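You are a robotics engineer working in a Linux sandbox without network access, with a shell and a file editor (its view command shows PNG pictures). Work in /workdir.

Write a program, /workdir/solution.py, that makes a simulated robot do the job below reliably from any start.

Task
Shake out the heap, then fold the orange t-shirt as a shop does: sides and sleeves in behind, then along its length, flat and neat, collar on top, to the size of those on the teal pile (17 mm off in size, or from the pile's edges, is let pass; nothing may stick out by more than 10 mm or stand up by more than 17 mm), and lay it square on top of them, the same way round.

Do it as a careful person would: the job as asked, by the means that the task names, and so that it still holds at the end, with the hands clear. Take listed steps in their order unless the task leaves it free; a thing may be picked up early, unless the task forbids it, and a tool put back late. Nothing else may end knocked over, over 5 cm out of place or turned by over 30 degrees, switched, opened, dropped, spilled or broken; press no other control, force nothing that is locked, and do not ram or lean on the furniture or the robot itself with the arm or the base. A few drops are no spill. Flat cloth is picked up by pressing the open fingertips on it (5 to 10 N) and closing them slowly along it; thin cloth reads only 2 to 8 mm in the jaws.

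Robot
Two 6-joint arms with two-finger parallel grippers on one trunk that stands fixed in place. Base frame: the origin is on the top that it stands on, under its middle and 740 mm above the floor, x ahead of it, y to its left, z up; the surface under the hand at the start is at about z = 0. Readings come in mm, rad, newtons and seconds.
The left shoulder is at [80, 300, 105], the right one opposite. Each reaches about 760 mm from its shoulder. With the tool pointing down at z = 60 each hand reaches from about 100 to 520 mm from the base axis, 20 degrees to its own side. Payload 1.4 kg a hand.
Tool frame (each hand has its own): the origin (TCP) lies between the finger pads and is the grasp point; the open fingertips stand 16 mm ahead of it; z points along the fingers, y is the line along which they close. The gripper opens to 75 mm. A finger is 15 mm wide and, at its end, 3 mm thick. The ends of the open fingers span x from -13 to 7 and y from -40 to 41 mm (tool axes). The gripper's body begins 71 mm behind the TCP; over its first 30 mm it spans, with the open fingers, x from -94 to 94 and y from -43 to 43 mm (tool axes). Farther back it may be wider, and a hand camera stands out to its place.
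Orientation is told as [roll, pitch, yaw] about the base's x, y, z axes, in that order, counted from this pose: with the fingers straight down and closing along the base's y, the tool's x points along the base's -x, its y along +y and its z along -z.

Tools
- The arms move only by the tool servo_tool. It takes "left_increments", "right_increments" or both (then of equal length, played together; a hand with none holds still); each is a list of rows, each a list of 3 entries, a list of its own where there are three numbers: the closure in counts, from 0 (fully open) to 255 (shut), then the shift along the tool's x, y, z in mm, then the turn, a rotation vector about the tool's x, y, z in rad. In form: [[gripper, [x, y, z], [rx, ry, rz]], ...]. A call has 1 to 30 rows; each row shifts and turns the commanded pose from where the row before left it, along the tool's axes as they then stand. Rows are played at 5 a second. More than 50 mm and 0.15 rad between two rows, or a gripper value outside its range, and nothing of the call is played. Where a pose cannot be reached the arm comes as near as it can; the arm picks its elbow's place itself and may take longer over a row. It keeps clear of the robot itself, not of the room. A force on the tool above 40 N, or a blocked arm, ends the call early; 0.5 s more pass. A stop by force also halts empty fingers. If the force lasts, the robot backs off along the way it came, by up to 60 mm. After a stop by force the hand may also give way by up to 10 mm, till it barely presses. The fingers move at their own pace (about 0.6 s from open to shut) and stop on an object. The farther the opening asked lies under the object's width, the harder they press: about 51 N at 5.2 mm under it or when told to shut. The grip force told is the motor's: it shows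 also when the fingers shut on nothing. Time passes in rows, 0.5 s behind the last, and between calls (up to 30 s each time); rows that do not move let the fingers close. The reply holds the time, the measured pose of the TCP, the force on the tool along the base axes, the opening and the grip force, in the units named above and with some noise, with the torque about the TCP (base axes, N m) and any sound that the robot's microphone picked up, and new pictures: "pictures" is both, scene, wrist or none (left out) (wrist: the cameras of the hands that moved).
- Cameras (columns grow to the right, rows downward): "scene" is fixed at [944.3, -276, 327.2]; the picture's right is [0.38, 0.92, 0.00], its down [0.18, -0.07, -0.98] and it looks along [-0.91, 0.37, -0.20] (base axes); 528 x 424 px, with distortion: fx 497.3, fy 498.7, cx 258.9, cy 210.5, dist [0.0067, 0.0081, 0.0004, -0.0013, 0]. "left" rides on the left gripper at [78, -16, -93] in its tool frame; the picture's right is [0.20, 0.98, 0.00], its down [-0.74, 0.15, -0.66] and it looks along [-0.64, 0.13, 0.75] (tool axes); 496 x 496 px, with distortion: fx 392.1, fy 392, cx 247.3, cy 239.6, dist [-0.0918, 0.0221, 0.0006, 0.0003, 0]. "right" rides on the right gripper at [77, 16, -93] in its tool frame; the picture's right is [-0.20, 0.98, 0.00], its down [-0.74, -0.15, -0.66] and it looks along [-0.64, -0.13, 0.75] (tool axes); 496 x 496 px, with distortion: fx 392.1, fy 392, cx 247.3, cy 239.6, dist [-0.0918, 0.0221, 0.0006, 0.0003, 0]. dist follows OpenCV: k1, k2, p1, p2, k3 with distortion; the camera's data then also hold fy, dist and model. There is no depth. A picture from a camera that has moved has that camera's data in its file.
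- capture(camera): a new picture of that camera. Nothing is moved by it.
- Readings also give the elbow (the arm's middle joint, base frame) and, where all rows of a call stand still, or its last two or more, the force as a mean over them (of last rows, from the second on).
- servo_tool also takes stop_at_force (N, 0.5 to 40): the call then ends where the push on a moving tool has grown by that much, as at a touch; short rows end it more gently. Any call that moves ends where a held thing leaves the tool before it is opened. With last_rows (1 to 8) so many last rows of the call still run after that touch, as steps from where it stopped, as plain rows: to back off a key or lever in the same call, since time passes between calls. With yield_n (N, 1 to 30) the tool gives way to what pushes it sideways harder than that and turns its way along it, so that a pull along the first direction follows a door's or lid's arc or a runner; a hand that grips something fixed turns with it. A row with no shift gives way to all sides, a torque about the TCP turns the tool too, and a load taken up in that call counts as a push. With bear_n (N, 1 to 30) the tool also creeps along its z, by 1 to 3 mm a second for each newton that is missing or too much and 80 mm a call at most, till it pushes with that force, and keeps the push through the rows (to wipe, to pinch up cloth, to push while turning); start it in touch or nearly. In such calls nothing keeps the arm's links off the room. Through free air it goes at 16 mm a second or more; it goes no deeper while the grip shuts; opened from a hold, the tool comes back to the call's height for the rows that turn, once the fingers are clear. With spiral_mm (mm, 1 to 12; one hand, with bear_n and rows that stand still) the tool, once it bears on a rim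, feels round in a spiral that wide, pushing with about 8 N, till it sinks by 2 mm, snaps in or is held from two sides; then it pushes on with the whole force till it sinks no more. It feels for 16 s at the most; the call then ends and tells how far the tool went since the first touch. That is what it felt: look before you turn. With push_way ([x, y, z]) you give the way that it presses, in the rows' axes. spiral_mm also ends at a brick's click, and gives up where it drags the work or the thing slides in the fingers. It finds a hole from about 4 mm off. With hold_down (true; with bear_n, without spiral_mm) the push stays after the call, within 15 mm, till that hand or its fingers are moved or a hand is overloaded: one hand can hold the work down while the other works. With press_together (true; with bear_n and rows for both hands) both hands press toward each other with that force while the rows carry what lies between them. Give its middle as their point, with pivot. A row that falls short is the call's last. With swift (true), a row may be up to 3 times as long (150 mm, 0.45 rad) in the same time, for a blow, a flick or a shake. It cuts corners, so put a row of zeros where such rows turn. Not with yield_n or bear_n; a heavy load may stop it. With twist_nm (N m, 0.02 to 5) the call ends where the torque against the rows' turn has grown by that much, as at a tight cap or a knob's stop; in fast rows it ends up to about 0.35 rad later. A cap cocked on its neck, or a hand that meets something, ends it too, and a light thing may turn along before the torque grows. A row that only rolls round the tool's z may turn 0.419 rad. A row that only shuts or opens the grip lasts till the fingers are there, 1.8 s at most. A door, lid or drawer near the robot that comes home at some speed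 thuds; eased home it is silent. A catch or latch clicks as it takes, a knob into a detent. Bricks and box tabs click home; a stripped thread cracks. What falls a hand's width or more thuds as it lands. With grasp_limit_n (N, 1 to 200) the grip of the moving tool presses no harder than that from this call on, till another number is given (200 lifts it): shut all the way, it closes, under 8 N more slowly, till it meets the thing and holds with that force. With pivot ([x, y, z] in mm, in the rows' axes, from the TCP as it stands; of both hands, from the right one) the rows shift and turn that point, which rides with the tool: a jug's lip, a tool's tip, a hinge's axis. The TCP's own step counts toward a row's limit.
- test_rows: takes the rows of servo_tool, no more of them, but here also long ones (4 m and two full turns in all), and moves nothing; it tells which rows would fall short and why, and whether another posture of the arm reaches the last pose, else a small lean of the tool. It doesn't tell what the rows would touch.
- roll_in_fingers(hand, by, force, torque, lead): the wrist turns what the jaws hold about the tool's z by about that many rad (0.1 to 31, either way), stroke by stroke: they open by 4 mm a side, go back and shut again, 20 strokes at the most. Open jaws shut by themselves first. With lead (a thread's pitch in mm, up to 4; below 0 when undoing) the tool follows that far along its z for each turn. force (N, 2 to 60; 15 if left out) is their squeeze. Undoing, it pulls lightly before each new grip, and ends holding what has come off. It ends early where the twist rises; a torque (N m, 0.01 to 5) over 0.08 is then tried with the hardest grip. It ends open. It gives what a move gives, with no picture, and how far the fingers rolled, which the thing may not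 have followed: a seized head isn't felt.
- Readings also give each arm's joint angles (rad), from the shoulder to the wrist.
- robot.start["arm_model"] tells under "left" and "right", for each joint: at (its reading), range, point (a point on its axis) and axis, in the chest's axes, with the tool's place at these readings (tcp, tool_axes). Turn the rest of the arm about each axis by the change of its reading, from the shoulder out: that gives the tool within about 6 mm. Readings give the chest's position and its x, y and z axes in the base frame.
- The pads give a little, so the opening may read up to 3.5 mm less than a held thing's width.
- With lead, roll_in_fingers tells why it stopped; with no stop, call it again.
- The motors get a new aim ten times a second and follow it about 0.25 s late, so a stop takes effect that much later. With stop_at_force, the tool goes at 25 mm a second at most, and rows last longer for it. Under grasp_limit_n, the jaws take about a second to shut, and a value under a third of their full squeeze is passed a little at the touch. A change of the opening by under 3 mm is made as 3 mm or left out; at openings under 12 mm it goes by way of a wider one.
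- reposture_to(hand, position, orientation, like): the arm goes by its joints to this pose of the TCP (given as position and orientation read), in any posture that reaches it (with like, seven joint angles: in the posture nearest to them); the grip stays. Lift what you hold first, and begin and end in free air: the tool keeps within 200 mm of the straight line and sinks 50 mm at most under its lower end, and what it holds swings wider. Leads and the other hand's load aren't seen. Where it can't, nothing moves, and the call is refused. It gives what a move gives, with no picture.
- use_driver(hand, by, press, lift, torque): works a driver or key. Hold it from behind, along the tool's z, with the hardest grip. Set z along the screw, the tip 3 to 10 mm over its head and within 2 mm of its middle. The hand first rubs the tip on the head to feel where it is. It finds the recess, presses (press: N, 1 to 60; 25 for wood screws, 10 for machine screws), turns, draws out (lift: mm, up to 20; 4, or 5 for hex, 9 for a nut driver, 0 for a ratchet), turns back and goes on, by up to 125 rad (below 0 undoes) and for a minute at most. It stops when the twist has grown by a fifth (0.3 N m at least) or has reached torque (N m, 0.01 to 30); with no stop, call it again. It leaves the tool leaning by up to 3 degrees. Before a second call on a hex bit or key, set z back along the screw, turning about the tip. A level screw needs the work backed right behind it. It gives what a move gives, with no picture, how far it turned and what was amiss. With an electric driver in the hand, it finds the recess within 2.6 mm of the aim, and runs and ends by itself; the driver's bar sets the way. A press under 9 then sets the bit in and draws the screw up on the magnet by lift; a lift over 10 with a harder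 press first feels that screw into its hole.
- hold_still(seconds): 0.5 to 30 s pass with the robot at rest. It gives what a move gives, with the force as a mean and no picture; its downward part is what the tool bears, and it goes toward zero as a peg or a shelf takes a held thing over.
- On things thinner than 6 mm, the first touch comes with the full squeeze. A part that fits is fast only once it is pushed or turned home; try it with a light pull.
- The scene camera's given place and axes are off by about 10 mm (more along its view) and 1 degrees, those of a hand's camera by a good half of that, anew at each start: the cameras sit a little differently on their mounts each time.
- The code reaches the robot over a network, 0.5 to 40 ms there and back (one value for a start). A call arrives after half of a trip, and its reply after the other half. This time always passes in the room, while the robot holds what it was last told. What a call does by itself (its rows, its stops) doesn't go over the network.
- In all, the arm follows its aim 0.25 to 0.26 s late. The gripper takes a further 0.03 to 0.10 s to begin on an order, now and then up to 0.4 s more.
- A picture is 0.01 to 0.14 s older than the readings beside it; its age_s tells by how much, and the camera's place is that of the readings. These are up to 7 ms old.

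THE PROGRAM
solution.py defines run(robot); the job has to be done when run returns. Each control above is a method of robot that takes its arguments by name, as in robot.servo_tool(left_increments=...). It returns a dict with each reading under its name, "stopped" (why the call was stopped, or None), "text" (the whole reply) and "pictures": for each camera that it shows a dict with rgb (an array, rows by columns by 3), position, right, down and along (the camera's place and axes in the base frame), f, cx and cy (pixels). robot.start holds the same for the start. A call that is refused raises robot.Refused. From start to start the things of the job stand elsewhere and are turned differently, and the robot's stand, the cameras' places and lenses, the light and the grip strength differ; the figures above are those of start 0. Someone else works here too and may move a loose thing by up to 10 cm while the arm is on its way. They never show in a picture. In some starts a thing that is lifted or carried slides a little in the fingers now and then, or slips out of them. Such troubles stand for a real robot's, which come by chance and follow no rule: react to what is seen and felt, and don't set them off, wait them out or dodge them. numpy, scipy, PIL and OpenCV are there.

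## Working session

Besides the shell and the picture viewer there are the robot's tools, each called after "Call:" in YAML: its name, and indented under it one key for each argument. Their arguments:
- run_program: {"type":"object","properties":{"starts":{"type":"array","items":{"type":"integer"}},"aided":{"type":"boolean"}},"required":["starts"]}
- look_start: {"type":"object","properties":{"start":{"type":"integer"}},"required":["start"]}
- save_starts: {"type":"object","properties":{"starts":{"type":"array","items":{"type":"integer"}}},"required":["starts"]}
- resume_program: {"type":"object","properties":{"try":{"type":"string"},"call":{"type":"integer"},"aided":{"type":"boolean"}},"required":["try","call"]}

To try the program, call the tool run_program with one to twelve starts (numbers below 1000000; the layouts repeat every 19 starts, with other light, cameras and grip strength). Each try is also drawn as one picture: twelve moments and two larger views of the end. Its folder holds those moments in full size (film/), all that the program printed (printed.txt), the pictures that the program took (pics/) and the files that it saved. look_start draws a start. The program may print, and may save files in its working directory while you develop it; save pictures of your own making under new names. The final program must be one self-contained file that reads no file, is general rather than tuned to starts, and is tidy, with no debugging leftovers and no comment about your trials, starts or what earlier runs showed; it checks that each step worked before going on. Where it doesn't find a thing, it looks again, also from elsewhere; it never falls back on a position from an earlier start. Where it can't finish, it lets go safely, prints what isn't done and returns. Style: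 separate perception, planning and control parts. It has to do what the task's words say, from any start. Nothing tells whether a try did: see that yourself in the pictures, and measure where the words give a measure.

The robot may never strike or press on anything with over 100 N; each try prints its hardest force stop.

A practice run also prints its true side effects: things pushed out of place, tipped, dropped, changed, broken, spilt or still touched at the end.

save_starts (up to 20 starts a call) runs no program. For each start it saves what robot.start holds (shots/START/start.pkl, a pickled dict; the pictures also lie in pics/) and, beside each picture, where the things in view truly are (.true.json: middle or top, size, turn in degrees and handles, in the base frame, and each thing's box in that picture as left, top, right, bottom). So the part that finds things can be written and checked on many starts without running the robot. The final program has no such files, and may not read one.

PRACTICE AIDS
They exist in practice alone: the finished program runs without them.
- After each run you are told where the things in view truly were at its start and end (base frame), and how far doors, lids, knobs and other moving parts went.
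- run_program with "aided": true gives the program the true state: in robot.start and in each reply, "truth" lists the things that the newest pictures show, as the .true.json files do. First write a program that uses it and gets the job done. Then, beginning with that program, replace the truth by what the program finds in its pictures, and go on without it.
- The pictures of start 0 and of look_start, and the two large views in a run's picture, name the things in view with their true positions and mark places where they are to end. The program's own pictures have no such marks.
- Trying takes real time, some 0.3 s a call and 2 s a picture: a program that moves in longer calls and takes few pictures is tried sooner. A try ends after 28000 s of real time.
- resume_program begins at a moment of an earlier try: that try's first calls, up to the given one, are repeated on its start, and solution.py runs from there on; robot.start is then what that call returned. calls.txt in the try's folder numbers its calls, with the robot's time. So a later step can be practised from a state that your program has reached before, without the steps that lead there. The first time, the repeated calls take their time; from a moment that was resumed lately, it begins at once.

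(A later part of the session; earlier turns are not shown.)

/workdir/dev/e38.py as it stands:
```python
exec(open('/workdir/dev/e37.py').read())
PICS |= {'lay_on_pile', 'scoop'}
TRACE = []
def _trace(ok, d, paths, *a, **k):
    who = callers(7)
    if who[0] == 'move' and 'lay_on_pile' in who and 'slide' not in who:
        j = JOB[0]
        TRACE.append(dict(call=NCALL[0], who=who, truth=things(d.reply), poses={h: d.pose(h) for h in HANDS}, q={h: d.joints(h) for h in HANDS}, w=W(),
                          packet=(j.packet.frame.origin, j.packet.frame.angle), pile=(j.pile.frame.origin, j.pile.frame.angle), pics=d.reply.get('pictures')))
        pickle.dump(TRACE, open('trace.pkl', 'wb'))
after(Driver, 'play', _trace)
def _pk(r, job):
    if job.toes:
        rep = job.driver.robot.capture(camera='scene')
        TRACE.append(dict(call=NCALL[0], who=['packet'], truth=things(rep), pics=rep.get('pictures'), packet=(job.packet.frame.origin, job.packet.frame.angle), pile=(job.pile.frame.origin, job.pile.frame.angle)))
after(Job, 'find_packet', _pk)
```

```bash
cd /workdir && cat dev/e40.py && cat dev/e39.py && cat dev/mk.sh && wc -l src/*.py
```

```text
exec(open('/workdir/dev/e39.py').read())
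RESUME = ('055_start63', 7); STOP = 7
HOOKS['init'] = lambda job: relay(job, RESUME[0], wipe([(-32, 60, 5), (-30, 40, 3), (-5, 32, 5)]))
exec(open('/workdir/dev/e38.py').read())
def relay(job, run, lay):
    T = pickle.load(open(f'/workdir/runs/{run}/trace.pkl', 'rb')); k = max(i for i, t in enumerate(T) if t['who'] == ['packet']); T = T[k:]
    d, hands = job.driver, job.hands
    carry = Carry(d.arms, job.packet, job.pile, job.toes, 6.0); carry.taken(T[3]['poses'])
    hands.flipped = eval(re.findall(r"R   plan \['lay_on_pile', 'run'\] \d+ (.*)", open(f'/workdir/runs/{run}/log.txt').read())[-1])
    hands.bias = {h: np.zeros(3) for h in HANDS}
    over = carry.slack(carry.laid, carry.HEIGHT)
    p = hands.paths(goals_of({h: [j] * 4 for h, j in over.items()}))
    for h in HANDS:
        d.aim[h] = p[h][-1][0]; d.told[h] = d.arms[h].chain(d.aim[h])[:2]; d.opening[h] = 0.0
        say('R off', h, d.pose(h)[0] - d.aimed(h)[0])
    def lay_on_pile(): lay(job, hands, carry, over)
    lay_on_pile(); laid_look(job)
def shifted(poses, du): return {h: replace(j, u=j.u + du) for h, j in poses.items()}
def wipe(stations):
    def lay(job, hands, carry, over):
        near = shifted(carry.slack(carry.laid, PILE_TOP + 60), stations[0][0])
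        hands.glide(over, near, 5)
        hands.correct({hand: jaws.goal() for hand, jaws in near.items()}, (1, 1, 1))
        last = near
        for du, z, n in stations[1:]:
            nxt = shifted(carry.slack(carry.laid, PILE_TOP + z), du); hands.glide(last, nxt, n); last = nxt
        hands.glide(last, carry.laid, 5)
        hands.slip_out(carry.laid)
    return lay
#!/bin/bash
cd /workdir; F="src/a_head.py src/b_percept.py src/b2_plan.py src/b3_moves.py src/b4_room.py src/c_control.py src/e_skills.py src/f_job.py"
if [ $# -gt 0 ]; then cat $F src/x_dev.py "$@" > solution.py; else cat $F > solution.py; fi; python3 -m py_compile solution.py; date
   190 src/a_head.py
   210 src/b2_plan.py
   295 src/b3_moves.py
   112 src/b4_room.py
   400 src/b_percept.py
   253 src/c_control.py
   174 src/e_skills.py
   291 src/f_job.py
   136 src/x_dev.py
  2061 total
```

Call:
resume_program:
  try: "055_start63"
  call: 154
  aided: true

```text
start 63: the program ran to its end; ended at 381 s after 14 calls; force stops 0; side effects: none; picture: runs/056_start63/film.png
truly, at the start (base frame, mm): orange t-shirt middle [297.0, -73.0, 2.0], its own corners (two of the hem, then the upper outer ends) [[528.0, 94.0, 2.0], [529.0, -239.0, 2.0], [183.0, -326.0, 3.0], [181.0, 179.0, 3.0]], the middle of its top edge [94.0, -74.0, 2.0], 100% lying open; folded teal t-shirt middle [396.0, 424.0, 31.0], turned 89.0 degrees; folded teal t-shirt middle [386.0, 422.0, 10.0], turned 87.0 degrees
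truly, at the end (base frame, mm): orange t-shirt middle [403.0, 422.0, 61.0], its own corners (two of the hem, then the upper outer ends) [[332.0, 368.0, 50.0], [350.0, 490.0, 53.0], [365.0, 370.0, 67.0], [401.0, 451.0, 56.0]], the middle of its top edge [305.0, 419.0, 44.0], 23% lying open; folded teal t-shirt middle [396.0, 424.0, 31.0], turned 89.0 degrees; folded teal t-shirt middle [386.0, 422.0, 10.0], turned 87.0 degrees
```

```bash
cd /workdir && cat src/a_head.py src/b3_moves.py
```

```text
"""Fold the orange t-shirt as a shop does and lay it on the teal pile."""
import itertools
from dataclasses import dataclass, replace

import cv2
import numpy as np
from scipy.spatial.transform import Rotation

HANDS = ("left", "right")
UP = np.array([0.0, 0.0, 1.0])
TOOL_DOWN = np.diag([-1.0, 1.0, -1.0])
TIP = np.array([0.0, 0.0, 16.0])        # the point between the fingertips, tool axes
FULL_OPEN = 75.0


class Trouble(Exception):
    """A step that could not be done."""


# ---------------------------------------------------------------- geometry

def cross(a, b):
    return np.stack([a[..., 1] * b[..., 2] - a[..., 2] * b[..., 1],
                     a[..., 2] * b[..., 0] - a[..., 0] * b[..., 2],
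                     a[..., 0] * b[..., 1] - a[..., 1] * b[..., 0]], -1)


def turn(vector):
    """Rotation matrix of a rotation vector."""
    return cv2.Rodrigues(np.asarray(vector, float))[0]


def turn_between(first, second):
    """Rotation vector, in the outer frame, that takes one orientation to another."""
    return Rotation.from_matrix(second @ first.T).as_rotvec()


def unit(vector):
    return np.asarray(vector, float) / np.linalg.norm(vector)


def heading(angle):
    return np.array([np.cos(angle), np.sin(angle)])


def bearing(vector):
    return float(np.arctan2(vector[1], vector[0]))


def wrap(angle):
    return (angle + np.pi) % (2 * np.pi) - np.pi


def lifted(point, z):
    return np.array([point[0], point[1], z], float)


@dataclass
class Frame:
    """A frame on the table. For a shirt, u runs from the collar to the hem and v across."""
    origin: np.ndarray
    angle: float

    @property
    def axes(self):
        return np.array([heading(self.angle), heading(self.angle + np.pi / 2)])

    def world(self, uv):
        return np.asarray(uv, float) @ self.axes + self.origin

    def local(self, xy):
        return (np.asarray(xy, float)[..., :2] - self.origin) @ self.axes.T

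    def at(self, uv, angle=0.0):
        """The frame that lies at this place of this one, turned by an angle."""
        return Frame(self.world(uv), self.angle + angle)

    def toward(self, other, steps):
        """Even steps from this frame to another, both included."""
        ends = (np.r_[frame.origin, frame.angle] for frame in (self, other))
        return [Frame(row[:2], row[2]) for row in np.linspace(*ends, steps + 1)]


@dataclass
class Piece:
    """Folded cloth: a rectangle about the origin of its frame, with the collar toward -u."""
    frame: Frame
    length: float
    width: float

    @property
    def outline(self):
        return np.array([[1, 1], [-1, 1], [-1, -1], [1, -1]]) * [self.length, self.width] / 2

    @property
    def collar(self):
        return self.frame.at([-self.length / 2, 0])


def nearest_edge(points, polygon):
    """For each point: distance outside the nearest edge's line, its normal, and the plain distance."""
    along = np.roll(polygon, -1, 0) - polygon
    offset = points[:, None] - polygon
    share = np.clip((offset * along).sum(2) / (along * along).sum(1), 0, 1)
    offset = offset - share[..., None] * along
    distance = np.linalg.norm(offset, axis=2)
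    row, edge = np.arange(len(points)), distance.argmin(1)
    normal = np.c_[along[edge, 1], -along[edge, 0]]
    normal /= np.linalg.norm(normal, axis=1)[:, None]
    return (offset[row, edge] * normal).sum(1), normal, distance[row, edge]


class Arm:
    """Kinematics of one arm, as its motors read it and as it truly stands.

    The errors are: joint offsets (6), the camera's shift and turn on its mount (6),
    the foot's shift (3) and tilt (2), and the gains of the first four joints (4).
    """
    JOINTS = [0, 1, 3, 4, 5, 6]
    SPREAD = np.r_[0.015, 0.015, 0.02, 0.05, 0.04, 0.06, 4, 4, 7, [0.012] * 3, [25] * 3, [0.005] * 2, [0.005] * 4]
    USUAL = np.r_[0, 0.006, -0.003, np.zeros(11), 3, 0, -0.013, 0, 0.0065, 0.0054, 0]
    FLEX = np.array([0, 0.0010, 0.0025, 0.0035, 0.005, 0.007])     # rad for each N m of weight
    PLAY = 0.004                                                   # rad
    MASSES = np.array([1.2, 1.0, 1.3])
    STIFFNESS = np.array([80.0, 80, 80, 10, 10, 10])               # N m for each rad
    REACH = 781.0                                                  # of the fingertips, from the foot
    PARK = np.array([-0.45, -0.15, 1.6, 1.4, 1.57, 0.0])           # readings of an arm that is idle

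    def __init__(self, model, chest):
        self.home = np.array(model["at"])[self.JOINTS]
        self.limits = np.array(model["range"])[self.JOINTS]
        self.limits[1, 0] = -0.7            # the elbow stays off what is behind the robot
        self.limits[2, 0] = 0.45            # a straight arm follows its aim badly
        self.points = np.array(model["point"])[self.JOINTS] + chest
        self.axes = np.array([unit(model["axis"][j]) for j in self.JOINTS])
        self.tcp = np.array(model["tcp"]) + chest
        self.tool = Rotation.from_matrix(np.array(model["tool_axes"]).T).as_matrix()
        self.foot = self.points[0, :2]
        self.errors = self.USUAL

    def chain(self, q):
        """TCP, tool axes, joint points and joint axes by the motors' readings."""
        rotation, shift, points, axes = np.eye(3), np.zeros(3), [], []
        for point, axis, angle in zip(self.points, self.axes, q - self.home):
            points.append(rotation @ point + shift)
            axes.append(rotation @ axis)
            rotation = rotation @ turn(axis * angle)
            shift = points[-1] - rotation @ point
        return rotation @ self.tcp + shift, rotation @ self.tool, np.array(points), np.array(axes)

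    def posture(self, q, chain=None):
        """All that the errors' effect depends on at these readings."""
        tcp, _, points, axes = chain or self.chain(q)
        centres = np.array([points[1] + points[2], points[2] + points[3], points[4] + tcp]) / 2
        borne = np.arange(6)[:, None] <= np.array([1, 2, 5])
        lever = (cross(centres - points[:, None], -0.0098 * UP) * axes[:, None]).sum(2)
        return q, points, axes, (lever * borne) @ self.MASSES

    def correction(self, posture, errors=None):
        """Rotation and shift that take the hand from where it is read to where it is."""
        errors = self.errors if errors is None else errors
        q, points, axes, torque = posture
        slip = errors[:6] + self.FLEX * torque + np.r_[errors[17:21], 0, 0] * (q - self.home)
        rotation = turn([errors[15], errors[16], 0])
        shift = points[0] - rotation @ points[0] + errors[12:15]
        for point, axis, angle in zip(points, axes, slip):
            fixed = rotation @ point + shift
            rotation = rotation @ turn(axis * angle)
            shift = fixed - rotation @ point
        return rotation, shift

    def true_pose(self, q):
        """Where the fingertips are, and the tool's axes."""
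        tcp, tool, _, _ = chain = self.chain(q)
        rotation, shift = self.correction(self.posture(q, chain))
        return rotation @ (tcp + tool @ TIP) + shift, rotation @ tool

    def pressing(self, q, newtons):
        """Readings to ask for so that the soft joints, held at q, push the fingertips down with this force."""
        tcp, tool, points, axes = self.chain(q)
        return q + cross(axes, tcp + tool @ TIP - points) @ (-newtons * UP) / 1000 / self.STIFFNESS

    def overreach(self, point):
        """The part of the way from the foot to this point that lies beyond the arm's reach."""
        way = point[:2] - self.foot - self.errors[12:14]
        return way * max(0.0, 1 - self.REACH / np.linalg.norm(way))

    def seed(self, tip, roll):
        """Readings from which the solver finds the usual posture for this place."""
        return np.array([bearing(tip[:2] - self.foot) * self.axes[0, 2], 0.3, 1.7, 0.9, 1.57, np.clip(roll, -3, 3)])


# ---------------------------------------------------------------- planning: the hands' courses

SIDES = {"left": 1, "right": -1}


@dataclass
class Jaws:
    """A hand at a side edge of a piece of cloth (side: 1 toward +v, -1 toward -v).

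    The tips are at u, z, and v out from the middle. The fingers lean from straight down toward
    the middle, and roll about their own axis. They turn toward +u by toe within the plane of
    the pads, and by skew about the vertical. Care tells how closely these angles have to be met,
    and hold how closely the edge that lies in the fingers has to keep its way.
    """
    frame: Frame
    side: int
    u: float
    v: float
    z: float
    lean: float
    roll: float = 0.0
    toe: float = 0.0
    skew: float = 0.0
    opening: float = 0.0
    care: float = 1.0
    hold: float = 0.0

    def goal(self):
        along, across = Frame(self.frame.origin, self.frame.angle + self.side * self.skew).axes
        ahead, inward = lifted(along, 0), lifted(-self.side * across, 0)
        pointing = np.sin(self.lean) * inward - np.cos(self.lean) * UP
        pointing = np.cos(self.toe) * pointing + np.sin(self.toe) * ahead
        closing = np.cos(self.lean) * inward + np.sin(self.lean) * UP
        closing = -self.side * (np.cos(self.roll) * closing - np.sin(self.roll) * ahead)
        closing = unit(closing - pointing * (closing @ pointing))
        edge = lifted(self.frame.axes[0], 0)
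        edge_in_tool = np.array([cross(closing, pointing), closing, pointing]) @ edge
        return Goal(lifted(self.frame.world([self.u, self.side * self.v]), self.z),
                    [(TOOL_Z, pointing, 30 * self.care), (TOOL_Y, closing, 60 * self.care),
                     (edge_in_tool, edge, self.hold)], self.opening)

    def moved(self, out=0.0, up=0.0):
        """Drawn back along the fingers till it is so much farther out, and raised."""
        return replace(self, u=self.u - out * np.tan(self.skew), v=self.v + out, z=self.z + up)

    def opened(self, opening):
        """At another opening, with the lower fingertip in the same place."""
        half = (opening - self.opening) / 2
        return replace(self.moved(-half * np.cos(self.lean) * np.cos(self.skew), half * np.sin(self.lean)),
                       opening=opening)

    def toward(self, other, steps):
        """Even steps from here to another pose."""
        def numbers(jaws, angle):
            return np.r_[jaws.frame.origin, angle, jaws.u, jaws.v, jaws.z,
                         jaws.lean, jaws.roll, jaws.toe, jaws.skew, jaws.opening, jaws.care, jaws.hold]

        angle = self.frame.angle
        ends = numbers(self, angle), numbers(other, angle + wrap(other.frame.angle - angle))
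        return [Jaws(Frame(row[:2], row[2]), self.side, *row[3:]) for row in np.linspace(*ends, steps + 1)[1:]]


def goals_of(poses):
    return {hand: [jaws.goal() for jaws in course] for hand, course in poses.items()}


def upright(tip, across, opening):
    """Fingers straight down, closing along a level line."""
    return Goal(tip, [(TOOL_Y, lifted(across, 0), 150), (TOOL_Z, -UP, 20)], opening)


class SideFold:
    """One side and its sleeve folded in: the hand pinches the cuff and lays it across the back."""
    CUFF = np.array([119.0, 246.8])         # the place on the cuff's edge that is taken
    OUTWARD = unit([0.54, 0.84])
    SLEEVE = np.array([125.0, 225.0])
    SPAN, MARGIN, EASY = 29.0, 4.0, 6.0
    ORDER = (-1, 1)

    def __init__(self, side):
        self.side, mirror = side, np.array([1, side])
        self.line, self.land = (86.0, 14.0) if side == self.ORDER[0] else (81.0, 22.0)
        self.outward, self.sleeve = self.OUTWARD * mirror, self.SLEEVE * mirror
        self.inner = self.CUFF * mirror - (self.SPAN + self.MARGIN) * self.outward
        self.edge = np.array([self.outward[1], -self.outward[0]])
        self.onward = self.outward * [-1, 1]

    def grip(self, sleeve, share_open):
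        """The inner finger stays in its place while the outer one closes on it."""
        middle = sleeve.world(self.inner + self.outward * self.SPAN * share_open / 2)
        return upright(lifted(middle, 2.0), self.outward @ sleeve.axes, self.SPAN * share_open)

    def course(self, shirt, sleeve, tool, start, held, steps):
        """Goals over the shirt for a tool that stands at the start and holds this point of the pattern."""
        end = shirt.world([held[0] - 15, self.side * (2 * self.line + 10) - held[1]])
        first = bearing(self.edge @ sleeve.axes)
        swing = wrap(bearing((self.edge * [1, -1]) @ shirt.axes) - first)
        edge_in_tool, goals = tool.T @ lifted(heading(first), 0), []
        for time in np.linspace(0, 1, steps + 1)[1:]:
            share, rise = (1 - np.cos(np.pi * time)) / 2, np.sin(np.pi * time)
            tip = lifted(start + share * (end - start) + 20 * rise * shirt.axes[0], 4 + (self.land - 4) * time + 50 * rise)
            pointing = unit(lifted(np.tan(0.7 * time) * self.onward @ shirt.axes, -1))
            goals.append(Goal(tip, [(edge_in_tool, lifted(heading(first + swing * share), 0), 40),
                                    (TOOL_Z, pointing, 20)]))
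        return goals

    def outline(self, shirt):
        """The whole move in a few goals."""
        across = lifted(self.outward @ shirt.axes, 0)
        tool = np.c_[cross(across, -UP), across, -UP]
        return [self.grip(shirt, 0.5)] + self.course(shirt, shirt, tool, shirt.world(self.inner), self.inner, 5)

    def plan(self, postures, shirt, limit):
        """The least cost, and the hand that does it at that."""
        return min((postures.search({hand: self.outline(shirt)}, limit)[0], hand) for hand in HANDS)


class CollarFold:
    """The strip folded in half: both hands pinch its shoulders and take them over to the hem."""
    GRIP_U, LEAN, OPENING, MARGIN, BITE = 48.0, 0.5, 36.0, 7.0, 9.0
    HEIGHT, BEYOND, POWER, EASY = 105.0, 44.0, 2.2, 24.0

    def __init__(self, strip):
        self.length = strip.length
        self.open = {hand: Jaws(strip.collar, side, self.GRIP_U, strip.width / 2 + self.MARGIN, 1.0, self.LEAN, np.pi)
                     .opened(self.OPENING) for hand, side in SIDES.items()}
        self.held = {hand: replace(jaws, v=strip.width / 2 - self.BITE, z=24.0, lean=0.6, opening=0.0)
                     for hand, jaws in self.open.items()}

    def arch(self, steps):
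        """Over to the hem, rolling with the cloth."""
        courses = {hand: [] for hand in HANDS}
        for (hand, held), angle in itertools.product(self.held.items(), np.linspace(0, np.pi, steps + 1)[1:]):
            foot = held.z if angle < np.pi / 2 else 26.0
            way = heading(angle) / np.linalg.norm(heading(angle), self.POWER)
            courses[hand].append(replace(
                held, u=held.u + (self.length + self.BEYOND - 2 * held.u) * (1 - way[0]) / 2,
                z=foot + (self.HEIGHT - foot) * way[1], lean=np.interp(angle, [0, 1.57, 3.14], [held.lean, 1.2, 1.15]),
                roll=np.interp(angle, [0, 1.57, 2.3, 3.14], [np.pi, 1.57, 1.1, 0.1])))
        return courses

    def outline(self):
        arch = self.arch(8)
        return goals_of({hand: [self.open[hand], self.held[hand]] + arch[hand] + [arch[hand][-1].moved(40, 6)]
                         for hand in HANDS})


class Carry:
    """The packet taken by the middle of its sides and carried slack, so that it hangs as a stiff trough."""
    LEAN, OPENING, GAP, BITE, GIVE, DEEPER, PUSH = 1.25, 54.0, 12.0, 22.0, 3.0, 16.0, 1.5
    GRIP_U, SLACK, HEIGHT, HOLD, EASY = -6.0, 20.0, 140.0, 150.0, 25.0
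    LEAD = np.array([9.0, -6.0])            # the packet settles short of where the hands lay it
    SHALLOWER = 0.045                       # an arm gets so much less far under it for each mm of its greater reach
    STRETCH = 3.0                           # by which the cloth and the arm give before a drawn packet follows
    SWERVE = 0.002                          # rad by which it turns for each mm that one hand draws it
    TOES = np.arange(-0.6, 0.85, 0.2)

    def __init__(self, arms, packet, pile, toes, inset=0.0):
        half = min(packet.width, pile.width - 9) / 2 - inset        # its upper half may overhang the lower one
        self.arms, self.gap = arms, self.GAP + packet.width / 2 - half
        self.edge = {hand: Jaws(packet.frame, SIDES[hand], self.GRIP_U - (self.BITE - self.GIVE) * np.tan(toe), half, 1.0,
                                self.LEAN, skew=toe) for hand, toe in toes.items()}
        self.held = {hand: edge.moved(-self.BITE, 22.0) for hand, edge in self.edge.items()}
        left, right = (np.linalg.norm(packet.frame.world([0, side * half]) - arms[hand].foot) for hand, side in SIDES.items())
        place = pile.frame.at(self.LEAD + [0, self.SHALLOWER * (left - right)])
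        self.square = {hand: Jaws(place, SIDES[hand], self.GRIP_U, half - self.BITE, PILE_TOP + 18, 1.2,
                                  toe=toe, care=0.5, hold=self.HOLD) for hand, toe in toes.items()}
        self.laid = self.within_reach(self.square)

    @classmethod
    def best_toes(cls, postures, packet, pile):
        """How each hand best stands at its side of the pile: as nearly square as its arm allows."""
        def outline(toes):
            return cls(postures.arms, packet, pile, toes).outline()

        def alone(hand, toe):
            return min((option[0] for option in postures.beginnings(hand, outline({hand: toe})[hand])), default=np.inf)

        left, right = ({toe: alone(hand, toe) for toe in cls.TOES} for hand in HANDS)
        least = {pair: 10 * np.abs(pair).sum() + max(left[pair[0]], right[pair[1]])
                 for pair in itertools.product(cls.TOES, repeat=2)}
        lowest, best = np.inf, None
        for pair in sorted(least, key=least.get)[:40]:
            if least[pair] < lowest:
                total = 10 * np.abs(pair).sum() + postures.search(outline(dict(zip(HANDS, pair))))[0]
                if total < lowest:
                    lowest, best = total, dict(zip(HANDS, pair))
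        return best

    def taken(self, poses):
        """Aim for the pile by where and how the hands have really come to hold the packet's sides."""
        for hand, (tip, tool) in poses.items():
            frame = self.edge[hand].frame
            across, _, along = lifted(frame.axes[0], 0) @ tool
            toe = np.arctan2(along, abs(across))
            self.square[hand] = replace(self.square[hand], u=frame.local(tip)[0] - self.GIVE * np.tan(toe), toe=toe)
        self.laid = self.within_reach(self.square)

    def within_reach(self, poses):
        """These poses, shifted together as far as it takes for both arms to reach them."""
        frame = next(iter(poses.values())).frame
        shift = sum(self.arms[hand].overreach(jaws.goal().tip) for hand, jaws in poses.items())
        frame = Frame(frame.origin - shift, frame.angle + self.SWERVE * frame.axes[1] @ shift)
        return {hand: replace(jaws, frame=frame) for hand, jaws in poses.items()}

    def short_hand(self):
        """The hand that can't reach its side of the pile, if there is one."""
        return next((hand for hand, jaws in self.square.items()
                     if np.linalg.norm(self.arms[hand].overreach(jaws.goal().tip)) > 4), None)

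    def scooping(self, depth, up=0.0, share_open=1.0):
        """The hands with their lower fingers so far in under the packet's sides."""
        return {hand: replace(edge.moved(-depth, up).opened(self.OPENING * share_open), care=4 if share_open == 1 else 1)
                for hand, edge in self.edge.items()}

    def slack(self, poses, z):
        return self.within_reach({hand: replace(jaws, v=jaws.v - self.SLACK, z=z, lean=0.8, toe=self.laid[hand].toe,
                                                skew=0.0, care=0.4, hold=self.HOLD) for hand, jaws in poses.items()})

    def outline(self):
        up, over = self.slack(self.held, self.HEIGHT), self.slack(self.laid, self.HEIGHT)
        return goals_of({hand: [self.scooping(-self.gap)[hand], self.scooping(self.BITE + self.DEEPER)[hand], up[hand]]
                         + up[hand].toward(over[hand], 4) + [laid, replace(laid.moved(40, 10), hold=0.0)]
                         for hand, laid in self.laid.items()})


@dataclass
class Slide:
    """Cloth pressed and taken along over the table from one frame to another.

    Presses: for each hand, its point and the bearing of its fingers' line, in the cloth's frame.
    """
    start: Frame
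    end: Frame
    presses: dict
    z: float
    opening: float = FULL_OPEN

    @property
    def radius(self):
        return max(130.0, *(np.linalg.norm(point) for point, _ in self.presses.values()))

    def courses(self, steps):
        return {hand: [upright(lifted(frame.world(point), self.z), heading(frame.angle + line), self.opening)
                       for frame in self.start.toward(self.end, steps)] for hand, (point, line) in self.presses.items()}

    def outline(self):
        return self.courses(2 + int(abs(self.end.angle - self.start.angle) / 0.7))


@dataclass
class Nudge:
    """An edge that overhangs the pile pushed in, with the open fingers standing side by side along it.

    The frame lies where that edge belongs, with its u pointing away from the pile.
    """
    frame: Frame
    overhang: float
    OPENING, HALF_FINGER, TAPER, GAP, GIVE, Z = 60.0, 3.0, 0.25, 18.0, 8.0, PILE_TOP + 3

    @classmethod
    def needed(cls, pile, points, let_pass):
        """Nudges for the sides and the folded end of a shirt that covers these points."""
        nudges = []
        for angle, depth, span in ((np.pi / 2, pile.width, pile.length), (-np.pi / 2, pile.width, pile.length),
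                                   (0.0, pile.length, pile.width)):
            stations = np.linspace(-0.4, 0.4, 17) * span
            back, front = side_edges(points, pile.frame.at([0, 0], angle - np.pi / 2), stations).T
            edge = np.clip(np.median(front - back), depth - 6, depth + 8) / 2 if angle else depth / 2
            if front.max() - depth / 2 > let_pass and front.max() - edge > 3:
                along = np.average(stations, weights=np.maximum(front - edge, 0) ** 2)
                along = np.clip(along, -span / 2 + 55, span / 2 - 55)
                nudges.append(cls(pile.frame.at([0, 0], angle).at([edge, -along]), front.max() - edge))
        return nudges

    def goal(self, out):
        """The fingers' sides so far outside the edge's place; they lean so that those sides stand upright."""
        away, along = self.frame.axes
        return Goal(lifted(self.frame.world([out + self.HALF_FINGER, 0]), self.Z),
                    [(TOOL_Y, lifted(along, 0), 150), (TOOL_Z, unit(lifted(-self.TAPER * away, -1)), 30)], self.OPENING)

    def outline(self):
        return [self.goal(self.overhang + self.GAP), self.goal(-self.GIVE)]


def in_pairs(spots):
    """Each spot on a piece, after its mirror image on the other side."""
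    return np.reshape([[u, side * v] for u, v in spots for side in (-1, 1)], (-1, 2))


def pile_as_balls(pile):
    spots = itertools.product(np.linspace(-95, 95, 5), np.linspace(-75, 75, 4))
    return np.array([[*pile.frame.world(spot), PILE_TOP - 25, 30.0] for spot in spots])
```

```bash
cd /workdir && cat src/e_skills.py src/f_job.py
```

```text
class Hands:
    """What the hands do to cloth: pinch, scoop, let go, pat and slide."""
    FEASIBLE = 110.0

    def __init__(self, driver, eyes):
        self.driver, self.eyes, self.postures = driver, eyes, driver.postures
        self.flipped, self.bias = (), {}

    def paths(self, courses, start=None):
        """Joint paths along goals, with the fingers' order and the corrections found for this move."""
        fitted = {hand: [(goal.flipped() if hand in self.flipped else goal).shifted(self.bias[hand]) for goal in course]
                  for hand, course in courses.items()}
        return self.postures.follow(fitted, start or self.driver.aim)[0]

    def move(self, courses, push=0.0):
        """Follow goals, pressing down with so many newtons. Returns whether that ran to its end."""
        arms = self.driver.arms
        return self.driver.play({hand: [(arms[hand].pressing(q, push), opening) for q, opening in path]
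                                 for hand, path in self.paths(courses).items()})

    def glide(self, first, second, steps):
        return self.move(goals_of({hand: first[hand].toward(second[hand], steps) + [second[hand]] for hand in first}))

    def correct(self, goals, axes=(1, 1, 0)):
        """Aim the next moves off by most of what the hands now miss these goals by."""
        for hand, goal in goals.items():
            self.bias[hand] = self.bias[hand] + 0.7 * np.clip(goal.tip - self.driver.pose(hand)[0], -12, 12) * axes

    def prepare(self, outline, height=70.0):
        """Clear the way for a move and choose its postures. Returns the readings above its beginning."""
        self.eyes.park(*(other_hand(hand) for hand in outline))
        cost, q, self.flipped = self.postures.search(outline)
        if cost > self.FEASIBLE:
            raise Trouble("the arms cannot reach")
        self.bias = {hand: np.zeros(3) for hand in HANDS}
        rising = {hand: [course[0].shifted(z * UP) for z in (height / 2, height)] for hand, course in outline.items()}
        return {hand: path[-1][0] for hand, path in self.paths(rising, {**self.driver.aim, **q}).items()}

    def begin(self, outline, height=70.0):
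        """Bring the hands to hover over the beginning of a move."""
        first = {hand: course[0] for hand, course in outline.items()}
        lowest = height + min(goal.tip[2] for goal in first.values())
        if not self.driver.travel(self.prepare(outline, height), {hand: goal.opening for hand, goal in first.items()}, lowest):
            raise Trouble("the way was blocked")

    def descend(self, goals, last=14.0):
        """Come down to just over these goals, and take out what the hands miss them by."""
        arrived = self.move({hand: [goal.shifted(z * UP) for z in (45, 30, last, last)] for hand, goal in goals.items()})
        self.correct(goals)
        return arrived

    def holding(self, thinnest, thickest=np.inf, hands=HANDS):
        return all(thinnest < self.driver.width(hand) < thickest for hand in hands)

    def pinch(self, hand, grip):
        """Press the open fingertips on the cloth and close them slowly. Returns where the inner one landed."""
        self.descend({hand: grip(1.0)})
        self.move({hand: [grip(1.0)]})
        self.move({hand: [grip(1.0)] * 2}, 7.0)
        outward = unit(grip(1.0).tip - grip(0.0).tip)
        landed = self.driver.pose(hand)[0] - outward * self.driver.width(hand) / 2
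        self.move({hand: [grip(share).shifted(-8 * outward) for share in (*np.linspace(1, 0, 7)[1:], 0)]}, 7.0)
        return landed[:2]

    def nip(self, fold):
        """Stand the outer fingers on the table beside the cloth's edges, close them over those, and lift a little."""
        shut = {hand: replace(jaws.moved(-6), opening=0.0) for hand, jaws in fold.open.items()}
        return (self.descend({hand: jaws.goal() for hand, jaws in fold.open.items()})
                and self.move(goals_of({hand: [jaws.moved(0, 6), jaws, jaws] for hand, jaws in fold.open.items()}), 0.5)
                and self.move(goals_of({hand: jaws.toward(shut[hand], 6) + [shut[hand]]
                                        for hand, jaws in fold.open.items()}), 1.0)
                and self.glide(shut, fold.held, 3))

    def scoop(self, carry):
        """Slide the lower fingers under the packet's sides, close the upper ones down on it, and lift a little."""
        def course(poses):
            return goals_of({hand: [pose[hand] for pose in poses] for hand in HANDS})

        deepest = carry.BITE + carry.DEEPER         # the cloth's edge gives way at first, before it rides up
        going_in = [carry.scooping(depth) for depth in (-carry.gap, *np.linspace(-carry.gap, deepest, 10), deepest,
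                                                        *np.linspace(deepest, carry.BITE, 3))]
        closing = [carry.scooping(carry.BITE, 0, share) for share in (*np.linspace(1, 0, 8)[1:], 0)]
        if not (self.descend({hand: jaws.goal() for hand, jaws in going_in[0].items()}, 10.0)
                and self.move(course(going_in), carry.PUSH) and self.move(course(closing), 2.0)):
            return False
        carry.taken({hand: self.driver.pose(hand) for hand in HANDS})
        return self.glide(carry.scooping(carry.BITE, 3, 0), carry.held, 4)

    def slip_out(self, poses, out=45.0, rise=6.0):
        """Open the upper fingers and draw the lower ones out from under the cloth's sides."""
        courses = {}
        for hand, jaws in poses.items():
            wide = replace(jaws.opened(26.0), care=1.0)
            away = replace(wide, u=wide.u - out * np.sin(wide.toe + wide.skew), v=wide.v + out * np.cos(wide.toe + wide.skew),
                           z=wide.z + rise)
            courses[hand] = jaws.toward(wide, 2) + [wide] + wide.toward(away, 6) + away.toward(away.moved(5, 70), 2)
        self.move(goals_of(courses))

    def let_go(self, hand, way):
        """Open a pinch and draw the fingers back out of the cloth."""
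        driver = self.driver
        driver.play({hand: driver.still(hand, 2, 34.0)})
        back = driver.aimed(hand)[0] + lifted(30 * way, 15)
        driver.follow({hand: driver.straight(hand, back, 4) + driver.straight(hand, back + 50 * UP, 1)})

    def pat(self, points, z, height, force=6.0):
        """Press the cloth flat at these points, with the hand that reaches them best."""
        driver, options = self.driver, []
        for hand in HANDS:
            arm, stands, total = driver.arms[hand], [], 0.0
            for point in points:
                goal = Goal(lifted(point, z), [(TOOL_Y, cross(UP, lifted(unit(point - arm.foot), 0)), 60), (TOOL_Z, -UP, 20)])
                q, miss, cost = self.postures.solve({hand: goal}, {hand: arm.seed(point, 0.0)}, stay=1.0)
                total += min(10 * miss + cost, 100)
                if 10 * miss + cost < 40:
                    stands.append((goal.tip, q[hand]))
            options.append((total, hand, stands))
        _, hand, stands = min(options, key=lambda option: option[0])
        arm, path = driver.arms[hand], []
        for tip, low in stands:
            tool = arm.true_pose(low)[1]
            wishes = [(TOOL_Y, tool[:, 1], 60), (TOOL_Z, tool[:, 2], 20)]
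            near, middle, top = (self.postures.solve({hand: Goal(tip + up * UP, wishes)}, {hand: low})[0][hand]
                                 for up in (6, 0.45 * height, height))
            press = arm.pressing(low, force)
            path += [(q, 20.0) for q in (top, top, middle, near, press, press, middle, top)]
        self.eyes.park(other_hand(hand))
        if path and driver.travel({hand: path[0][0]}, {hand: 20.0}, z + height + 25):
            driver.play({hand: path})

    def slide(self, slide, force):
        """Press on the cloth and take it along over the table. Returns whether that ran to its end."""
        self.begin(slide.outline())
        steps = int(max(np.linalg.norm(slide.end.origin - slide.start.origin) / 12,
                        abs(slide.end.angle - slide.start.angle) * slide.radius / 12)) + 2
        courses = slide.courses(steps)
        done = (self.descend({hand: course[0] for hand, course in courses.items()}, 25.0)
                and self.move({hand: [course[0].shifted(8 * UP)] for hand, course in courses.items()})
                and self.move({hand: course[:1] + course + course[-1:] for hand, course in courses.items()}, force))
        self.rise(*courses)
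        return done

    def nudge(self, nudge):
        """Push an edge in, and draw back from it before rising."""
        cost, hand = min((self.postures.search({hand: nudge.outline()})[0], hand) for hand in HANDS)
        if cost > 40:
            return
        self.begin({hand: nudge.outline()})
        outside, near = nudge.overhang + nudge.GAP, nudge.overhang + 7
        if self.move({hand: [nudge.goal(outside).shifted(z * UP) for z in (45, 25, 10, 0)] + [nudge.goal(near)] * 2}):
            self.correct({hand: nudge.goal(near)}, (1, 1, 1))
            self.move({hand: [nudge.goal(out) for out in (*np.linspace(near, -nudge.GIVE, 6), -nudge.GIVE)]})
            self.move({hand: [nudge.goal(out) for out in (2, 12, 24)]})
        self.rise(hand)

    def rise(self, *hands, opening=None):
        """Stop pressing and go straight up."""
        driver = self.driver
        tips = {hand: driver.pose(hand)[0] for hand in hands}
        driver.follow({hand: [goal for up in (5, 12, 35, 75) for goal in driver.straight(hand, tip + up * UP, 1, opening)]
                       for hand, tip in tips.items()})

    def put_down(self):
        """Lower what the hands may hold, open them and go clear."""
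        driver = self.driver
        tips = {hand: driver.aimed(hand)[0] for hand in HANDS if driver.opening[hand] < 5}
        if tips:
            driver.follow({hand: driver.straight(hand, lifted(tip, min(tip[2], PILE_TOP + 25)), 8) for hand, tip in tips.items()})
            driver.play({hand: driver.still(hand, 3, 30.0) for hand in tips})
            driver.follow({hand: driver.straight(hand, driver.aimed(hand)[0] - 45 * driver.aimed(hand)[1][:, 2], 5) for hand in tips})
            self.rise(*tips)
        self.eyes.park(*HANDS)


# ---------------------------------------------------------------- the job

class Job:
    """The steps in their order. Each looks first, has a few tries, and checks what it did."""
    TRIES = 3

    def __init__(self, robot):
        self.driver = Driver(robot)
        self.eyes = Eyes(self.driver)
        self.hands = Hands(self.driver, self.eyes)
        self.postures = self.driver.postures
        self.room = self.pile = None
        self.shirt, self.folded = None, []      # the shirt's frame and its folded sides, till it is folded in half
        self.packet = self.toes = None

    def steps(self):
        return [("finding the shirt and the pile", self.survey),
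                ("laying the shirt out within reach", self.spread_out),
                *(("folding in a side and its sleeve", lambda side=side: self.fold_side(side)) for side in SideFold.ORDER),
                ("folding the shirt along its length", self.fold_in_half),
                ("turning it the same way round as the pile", self.turn_packet),
                ("laying it on the pile", self.lay_on_pile),
                ("flattening it square on the pile", self.finish)]

    # ---- looking

    def survey(self):
        """Look over the table, find the flat shirt and calibrate both arms on it; then find the pile."""
        arms, views = self.driver.arms, []
        for _ in range(self.TRIES):
            views += self.eyes.sweep()
            shirt, _, _ = match_outline(whole_table(views, CLOTH_Z), OUTLINE, np.radians(np.arange(-180, 180, 4)))
            if shirt is not None:
                corners = shirt.world([[410, 140], [410, -140], [120, 190], [120, -190]])
                views += self.eyes.study("right", corners) + self.eyes.study("left", corners)
                self.shirt, misfit = calibrate(arms, views, self.eyes.learn_fingers(views), shirt)
                if misfit < 3.0:
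                    break
                for arm in arms.values():
                    arm.errors = Arm.USUAL
                views = []
        else:
            raise Trouble("no orange shirt was found lying open")
        self.room = Room(arms, self.shirt)
        self.find_pile(rough_pile(views))

    def find_pile(self, guess):
        for _ in range(self.TRIES):
            guess = guess or rough_pile(self.eyes.sweep())
            if guess is not None:
                views = self.eyes.look_round(guess.origin)
                self.pile = fit_pile(views, guess)
                if self.pile and np.linalg.norm(self.pile.frame.origin - guess.origin) < 30:
                    self.room.set_pile(self.pile)
                    self.postures.obstacles = pile_as_balls(self.pile)
                    return
                guess = rough_pile(views)
        raise Trouble("the teal pile was not found")

    def find_cloth(self, guess, outline, z):
        """Look at the cloth where it should be, and farther afield if it isn't all there. Returns frame and views."""
        low, high = outline.min(0), outline.max(0)
        middle, spread = (low + high) / 2, np.maximum((high - low) / 2 - [110, 170], [0, 0])
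        spots = [middle + spread * way for way in ([-1, -1], [1, -1], [1, 1], [-1, 1])[:2 ** np.sum(spread > 20)]]
        frame = guess
        for swing in (40, 80, 80):
            angles = guess.angle + np.radians(np.arange(-swing, swing + 1, 4))
            views = self.eyes.look_over(frame.world(spots))
            found, agreement, cover = match_outline(whole_table(views, z), outline, angles)
            if agreement > 0.8 and cover > 0.65 and np.linalg.norm(found.world(middle) - frame.world(middle)) < 50:
                return found, self.eyes.fill_in(views, found.world(outline))
            if found is None:
                found = match_outline(whole_table(self.eyes.sweep(), z), outline, angles)[0]
            frame = found or frame
        raise Trouble("the shirt does not lie as it should")

    def find_shirt(self):
        frame, views = self.find_cloth(self.shirt, shirt_outline(self.folded), CLOTH_Z)
        self.shirt = refit(views, frame, self.folded)
        return views

    def find_strip(self):
        """The shirt with both sides folded in, as wide as it is at the shoulders."""
        points = cloth_points(self.find_shirt(), self.shirt, 5.5)
        strip = fit_piece(points, self.shirt.angle)
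        low, high = side_edges(points, strip.collar, [CollarFold.GRIP_U + 4])[0]
        aside = (low + high) / 2
        return Piece(strip.frame.at([0, aside / 2], -aside / strip.length), strip.length, high - low)

    def find_packet(self):
        frame, views = self.find_cloth(self.packet.frame, self.packet.outline, 12.0)
        views += [self.eyes.look_at(hand, frame.origin) for hand in HANDS if self.driver.arms[hand] is not views[0].arm]
        self.packet = fit_piece(cloth_points(views, frame, 12.0), frame.angle)

    # ---- bringing the cloth within reach

    def slide_to(self, piece, end, z, force):
        """Slide a piece to another frame, or half way there if no hand can do that. Returns the frame it went to."""
        for goal in (end, piece.frame.toward(end, 2)[1]):
            slide = plan_slide(self.postures, piece, goal, z)
            if slide:
                return goal if self.hands.slide(slide, force) else piece.frame
        raise Trouble("no hand can slide the shirt")

    def place_shirt(self, strains):
        """Slide the open shirt to where these moves are easy. Returns False if there is no such place."""
        for _ in range(self.TRIES):
            now = worst_strain(strains, self.postures, self.shirt, 25.0)
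            if now < 12.0:
                break
            outline = shirt_outline(self.folded)
            place = self.room.best_place(self.shirt, outline, np.linspace(-0.3, 0.3, 7), np.arange(-160, 161, 20), strains, 20.0)
            if place is None or now < 25.0 and np.abs(place.world(outline) - self.shirt.world(outline)).max() < 25:
                return place is not None
            low, high = np.clip([outline.min(0), outline.max(0)], [0, -166], [434, 166])
            middle = (low + high) / 2
            self.shirt = self.slide_to(Piece(self.shirt.at(middle), *(high - low)), place.at(middle), CLOTH_Z, 6.0).at(-middle)
            self.find_shirt()
        return True

    def spread_out(self):
        """Put the shirt where all its folds can be made, or else both side folds."""
        self.find_shirt()
        sides = [side_strain(side) for side in SideFold.ORDER]
        self.place_shirt(sides + [collar_strain(436.0, 172.0, 201.0)]) or self.place_shirt(sides)

    def place_strip(self):
        """Slide the strip to where both hands can fold it, with room for them beside the pile."""
        for _ in range(self.TRIES):
            strip = self.find_strip()
            strains = [collar_strain(strip.length, strip.width)]
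            now = worst_strain(strains, self.postures, strip.frame, 300.0)
            place = now > 10 and self.room.best_place(strip.frame, strip.outline, np.linspace(-0.9, 0.9, 13),
                                                      np.arange(-200, 201, 25), strains, min(60.0, now - 15), 100.0)
            if not place or np.abs(place.world(strip.outline) - strip.frame.world(strip.outline)).max() < 15:
                return strip
            self.shirt = self.slide_to(strip, place, 8.0, 7.0).at(strip.frame.local(self.shirt.origin))
        return self.find_strip()

    # ---- folding

    def fold_side(self, side):
        fold = SideFold(side)
        for attempt in range(self.TRIES):
            if attempt:
                self.find_shirt()
            self.place_shirt([side_strain(side)])
            if self.take_sleeve_over(fold) and self.press_side(fold):
                return
        raise Trouble("the sleeve could not be taken over")

    def take_sleeve_over(self, fold):
        driver, hands, shirt = self.driver, self.hands, self.shirt
        hand = fold.plan(self.postures, shirt, hands.FEASIBLE)[1]
        view, = self.eyes.look_from(hands.prepare({hand: fold.outline(shirt)}, 55.0))
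        sleeve, agreement = find_part([view], shirt, fold.sleeve, 75, 24, 0.2, cell=1.0)
        if agreement < 0.5:
            return False
        landed = hands.pinch(hand, lambda share_open: fold.grip(sleeve, share_open))
        tip, tool = driver.pose(hand)
        if not hands.holding(1.0, hands=[hand]):
            hands.rise(hand, opening=20.0)
            return False
        dragged = Frame(shirt.origin + tip[:2] - landed, shirt.angle)
        driver.follow({hand: fold.course(dragged, sleeve, tool, tip[:2], sleeve.local(landed), 16)})
        hands.let_go(hand, -fold.onward @ shirt.axes)
        return True

    def press_side(self, fold):
        """Check the new fold and pat it flat. Returns False if the side still lies open."""
        side, stations = fold.side, np.linspace(25, 415, 8)
        views = self.eyes.look_over(self.shirt.world([[110, 20 * side], [340, 20 * side]]))
        self.shirt = refit(views, self.shirt, self.folded + [side])
        edge = side * side_edges(cloth_points(views, self.shirt, 8.0), self.shirt, stations)[:, int(side > 0)]
        if edge.max() > fold.line + 45:
            return False
        self.folded.append(side)
        along = np.c_[stations, np.polyval(np.polyfit(stations, edge, 1), stations) - 12][::-1]
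        spots = np.vstack([along, [[100, 15], [120, -35], [160, -5]]]) * [1, side]
        self.hands.pat(self.shirt.world(spots), CLOTH_Z, 35.0 + 10 * len(self.folded))
        return True

    def fold_in_half(self):
        hands = self.hands
        for _ in range(self.TRIES):
            strip = self.place_strip()
            fold = CollarFold(strip)
            hands.begin(fold.outline())
            if hands.nip(fold) and hands.holding(1.0):
                break
            hands.slip_out(fold.held)
        else:
            raise Trouble("the shoulders could not be taken")
        arch = fold.arch(32)
        if not hands.move(goals_of(arch)):
            raise Trouble("the arms were stopped over the fold")
        hands.slip_out({hand: course[-1] for hand, course in arch.items()})
        self.packet = Piece(strip.frame.at([strip.length / 2 - 85, 0], np.pi), 230.0, strip.width + 4)
        self.find_packet()
        if abs(self.packet.length - self.pile.length) > 45:
            raise Trouble("the fold did not halve the shirt")
        hands.pat(self.packet.frame.world(in_pairs([[-30, 58], [10, 58], [50, 58]])), 8.0, 55.0)
        self.find_packet()

    # ---- stacking

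    def turn_packet(self):
        """Turn the packet on the table till its collar is toward the robot and both hands can carry it."""
        for left in range(self.TRIES + 1, -1, -1):
            packet = self.packet
            if self.toes is None:
                turned = replace(packet, frame=Frame(packet.frame.origin, self.pile.frame.angle / 4 - 0.45))
                self.toes = Carry.best_toes(Postures(self.driver.arms), turned, self.pile)
            if self.toes is None:
                raise Trouble("the pile is out of reach")
            strains = [carry_strain(packet, self.pile, self.toes)]
            now = worst_strain(strains, self.postures, packet.frame, 300.0)
            place = now > 25 and left and self.room.best_place(
                packet.frame, packet.outline, wrap(np.arange(-0.75, 0.35, 0.15) - packet.frame.angle),
                np.arange(-120, 121, 30), [tolerant(strains[0], 0.1)], min(80.0, now - 15))
            if not place:
                return
            beyond = place.at([0, 0], 0.06 * (place.angle - packet.frame.angle))    # the cloth lags behind the fingers
            self.packet = replace(packet, frame=self.slide_to(packet, beyond, 8.0, 8.0))
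            self.find_packet()

    def lay_on_pile(self):
        hands = self.hands
        for attempt in range(self.TRIES):
            self.find_pile(self.pile.frame)
            self.find_packet()
            self.turn_packet()
            carry = Carry(self.driver.arms, self.packet, self.pile, self.toes, 6.0 + 6.0 * attempt)
            hands.begin(carry.outline())
            if hands.scoop(carry) and hands.holding((5.5, 4.5, 1.0)[attempt]):
                break
            hands.slip_out(carry.held)
        else:
            raise Trouble("the folded shirt could not be taken up")
        hands.bias = {hand: np.zeros(3) for hand in HANDS}
        low, up = carry.slack(carry.held, 65.0), carry.slack(carry.held, carry.HEIGHT)
        over, near = carry.slack(carry.laid, carry.HEIGHT), carry.slack(carry.laid, PILE_TOP + 60)
        for first, second, steps in ((carry.held, low, 6), (low, up, 6), (up, over, 20), (over, near, 5)):
            if not hands.glide(first, second, steps) or not hands.holding(1.0):
                raise Trouble("the folded shirt was lost on the way")
        hands.correct({hand: jaws.goal() for hand, jaws in near.items()}, (1, 1, 1))
        hands.glide(near, carry.laid, 6)
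        laid, short = dict(carry.laid), carry.short_hand()
        if short:                           # it lets go first, and the other one draws the shirt the rest of the way
            hands.slip_out({short: laid.pop(short)})
            square = {hand: carry.square[hand].moved(Carry.STRETCH) for hand in laid}
            hands.glide(laid, square, 5)
            laid = square
        hands.slip_out(laid)

    def finish(self):
        """Pat the shirt flat and square its edges. Pats come in pairs and keep off the edges, which they would spread."""
        pile, spots, nudges = self.pile, [[30, 55], [-10, 55], [-50, 55], [70, 55], [30, 20]], []
        for round_ in range(self.TRIES + 1):
            for nudge in nudges:
                self.hands.nudge(nudge)
            self.hands.pat(pile.frame.world(in_pairs(spots)), PILE_TOP + 10, 60.0)
            views = self.eyes.look_round(pile.frame.origin)
            uv = footprint(views, pile.frame, ORANGE, np.arange(PILE_TOP + 6, PILE_TOP + 30, 4))
            if len(uv) < 5000:
                raise Trouble("the shirt does not lie on the pile")
            bumps = peaks(height_map(views, pile.frame, np.arange(PILE_TOP, PILE_TOP + 56, 1.5)), PILE_TOP + 32, 24.0)
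            spots = np.clip(bumps[:4, :2], [-80, -58], [80, 58])
            nudges = Nudge.needed(pile, pile.frame.world(uv), 8.0) if round_ < 2 else []
            if not len(spots) and not nudges:
                break
        self.eyes.park(*HANDS)
        beyond = np.r_[-uv.min(0), uv.max(0)] - np.tile([pile.length, pile.width], 2) / 2
        print("The shirt lies on the pile, %.0f by %.0f mm; its edges are at most %.0f mm off the pile's."
              % (*np.ptp(uv, axis=0), np.abs(beyond).max()))
        if np.abs(beyond).max() > 17:
            raise Trouble("the shirt does not lie square")


def run(robot):
    job = Job(robot)
    steps = job.steps()
    for number, (_, step) in enumerate(steps):
        try:
            step()
        except (Trouble, robot.Refused) as trouble:
            print(f"Stopped: {trouble}. Not done: " + "; ".join(name for name, _ in steps[number:]) + ".")
            job.hands.put_down()
            return
```

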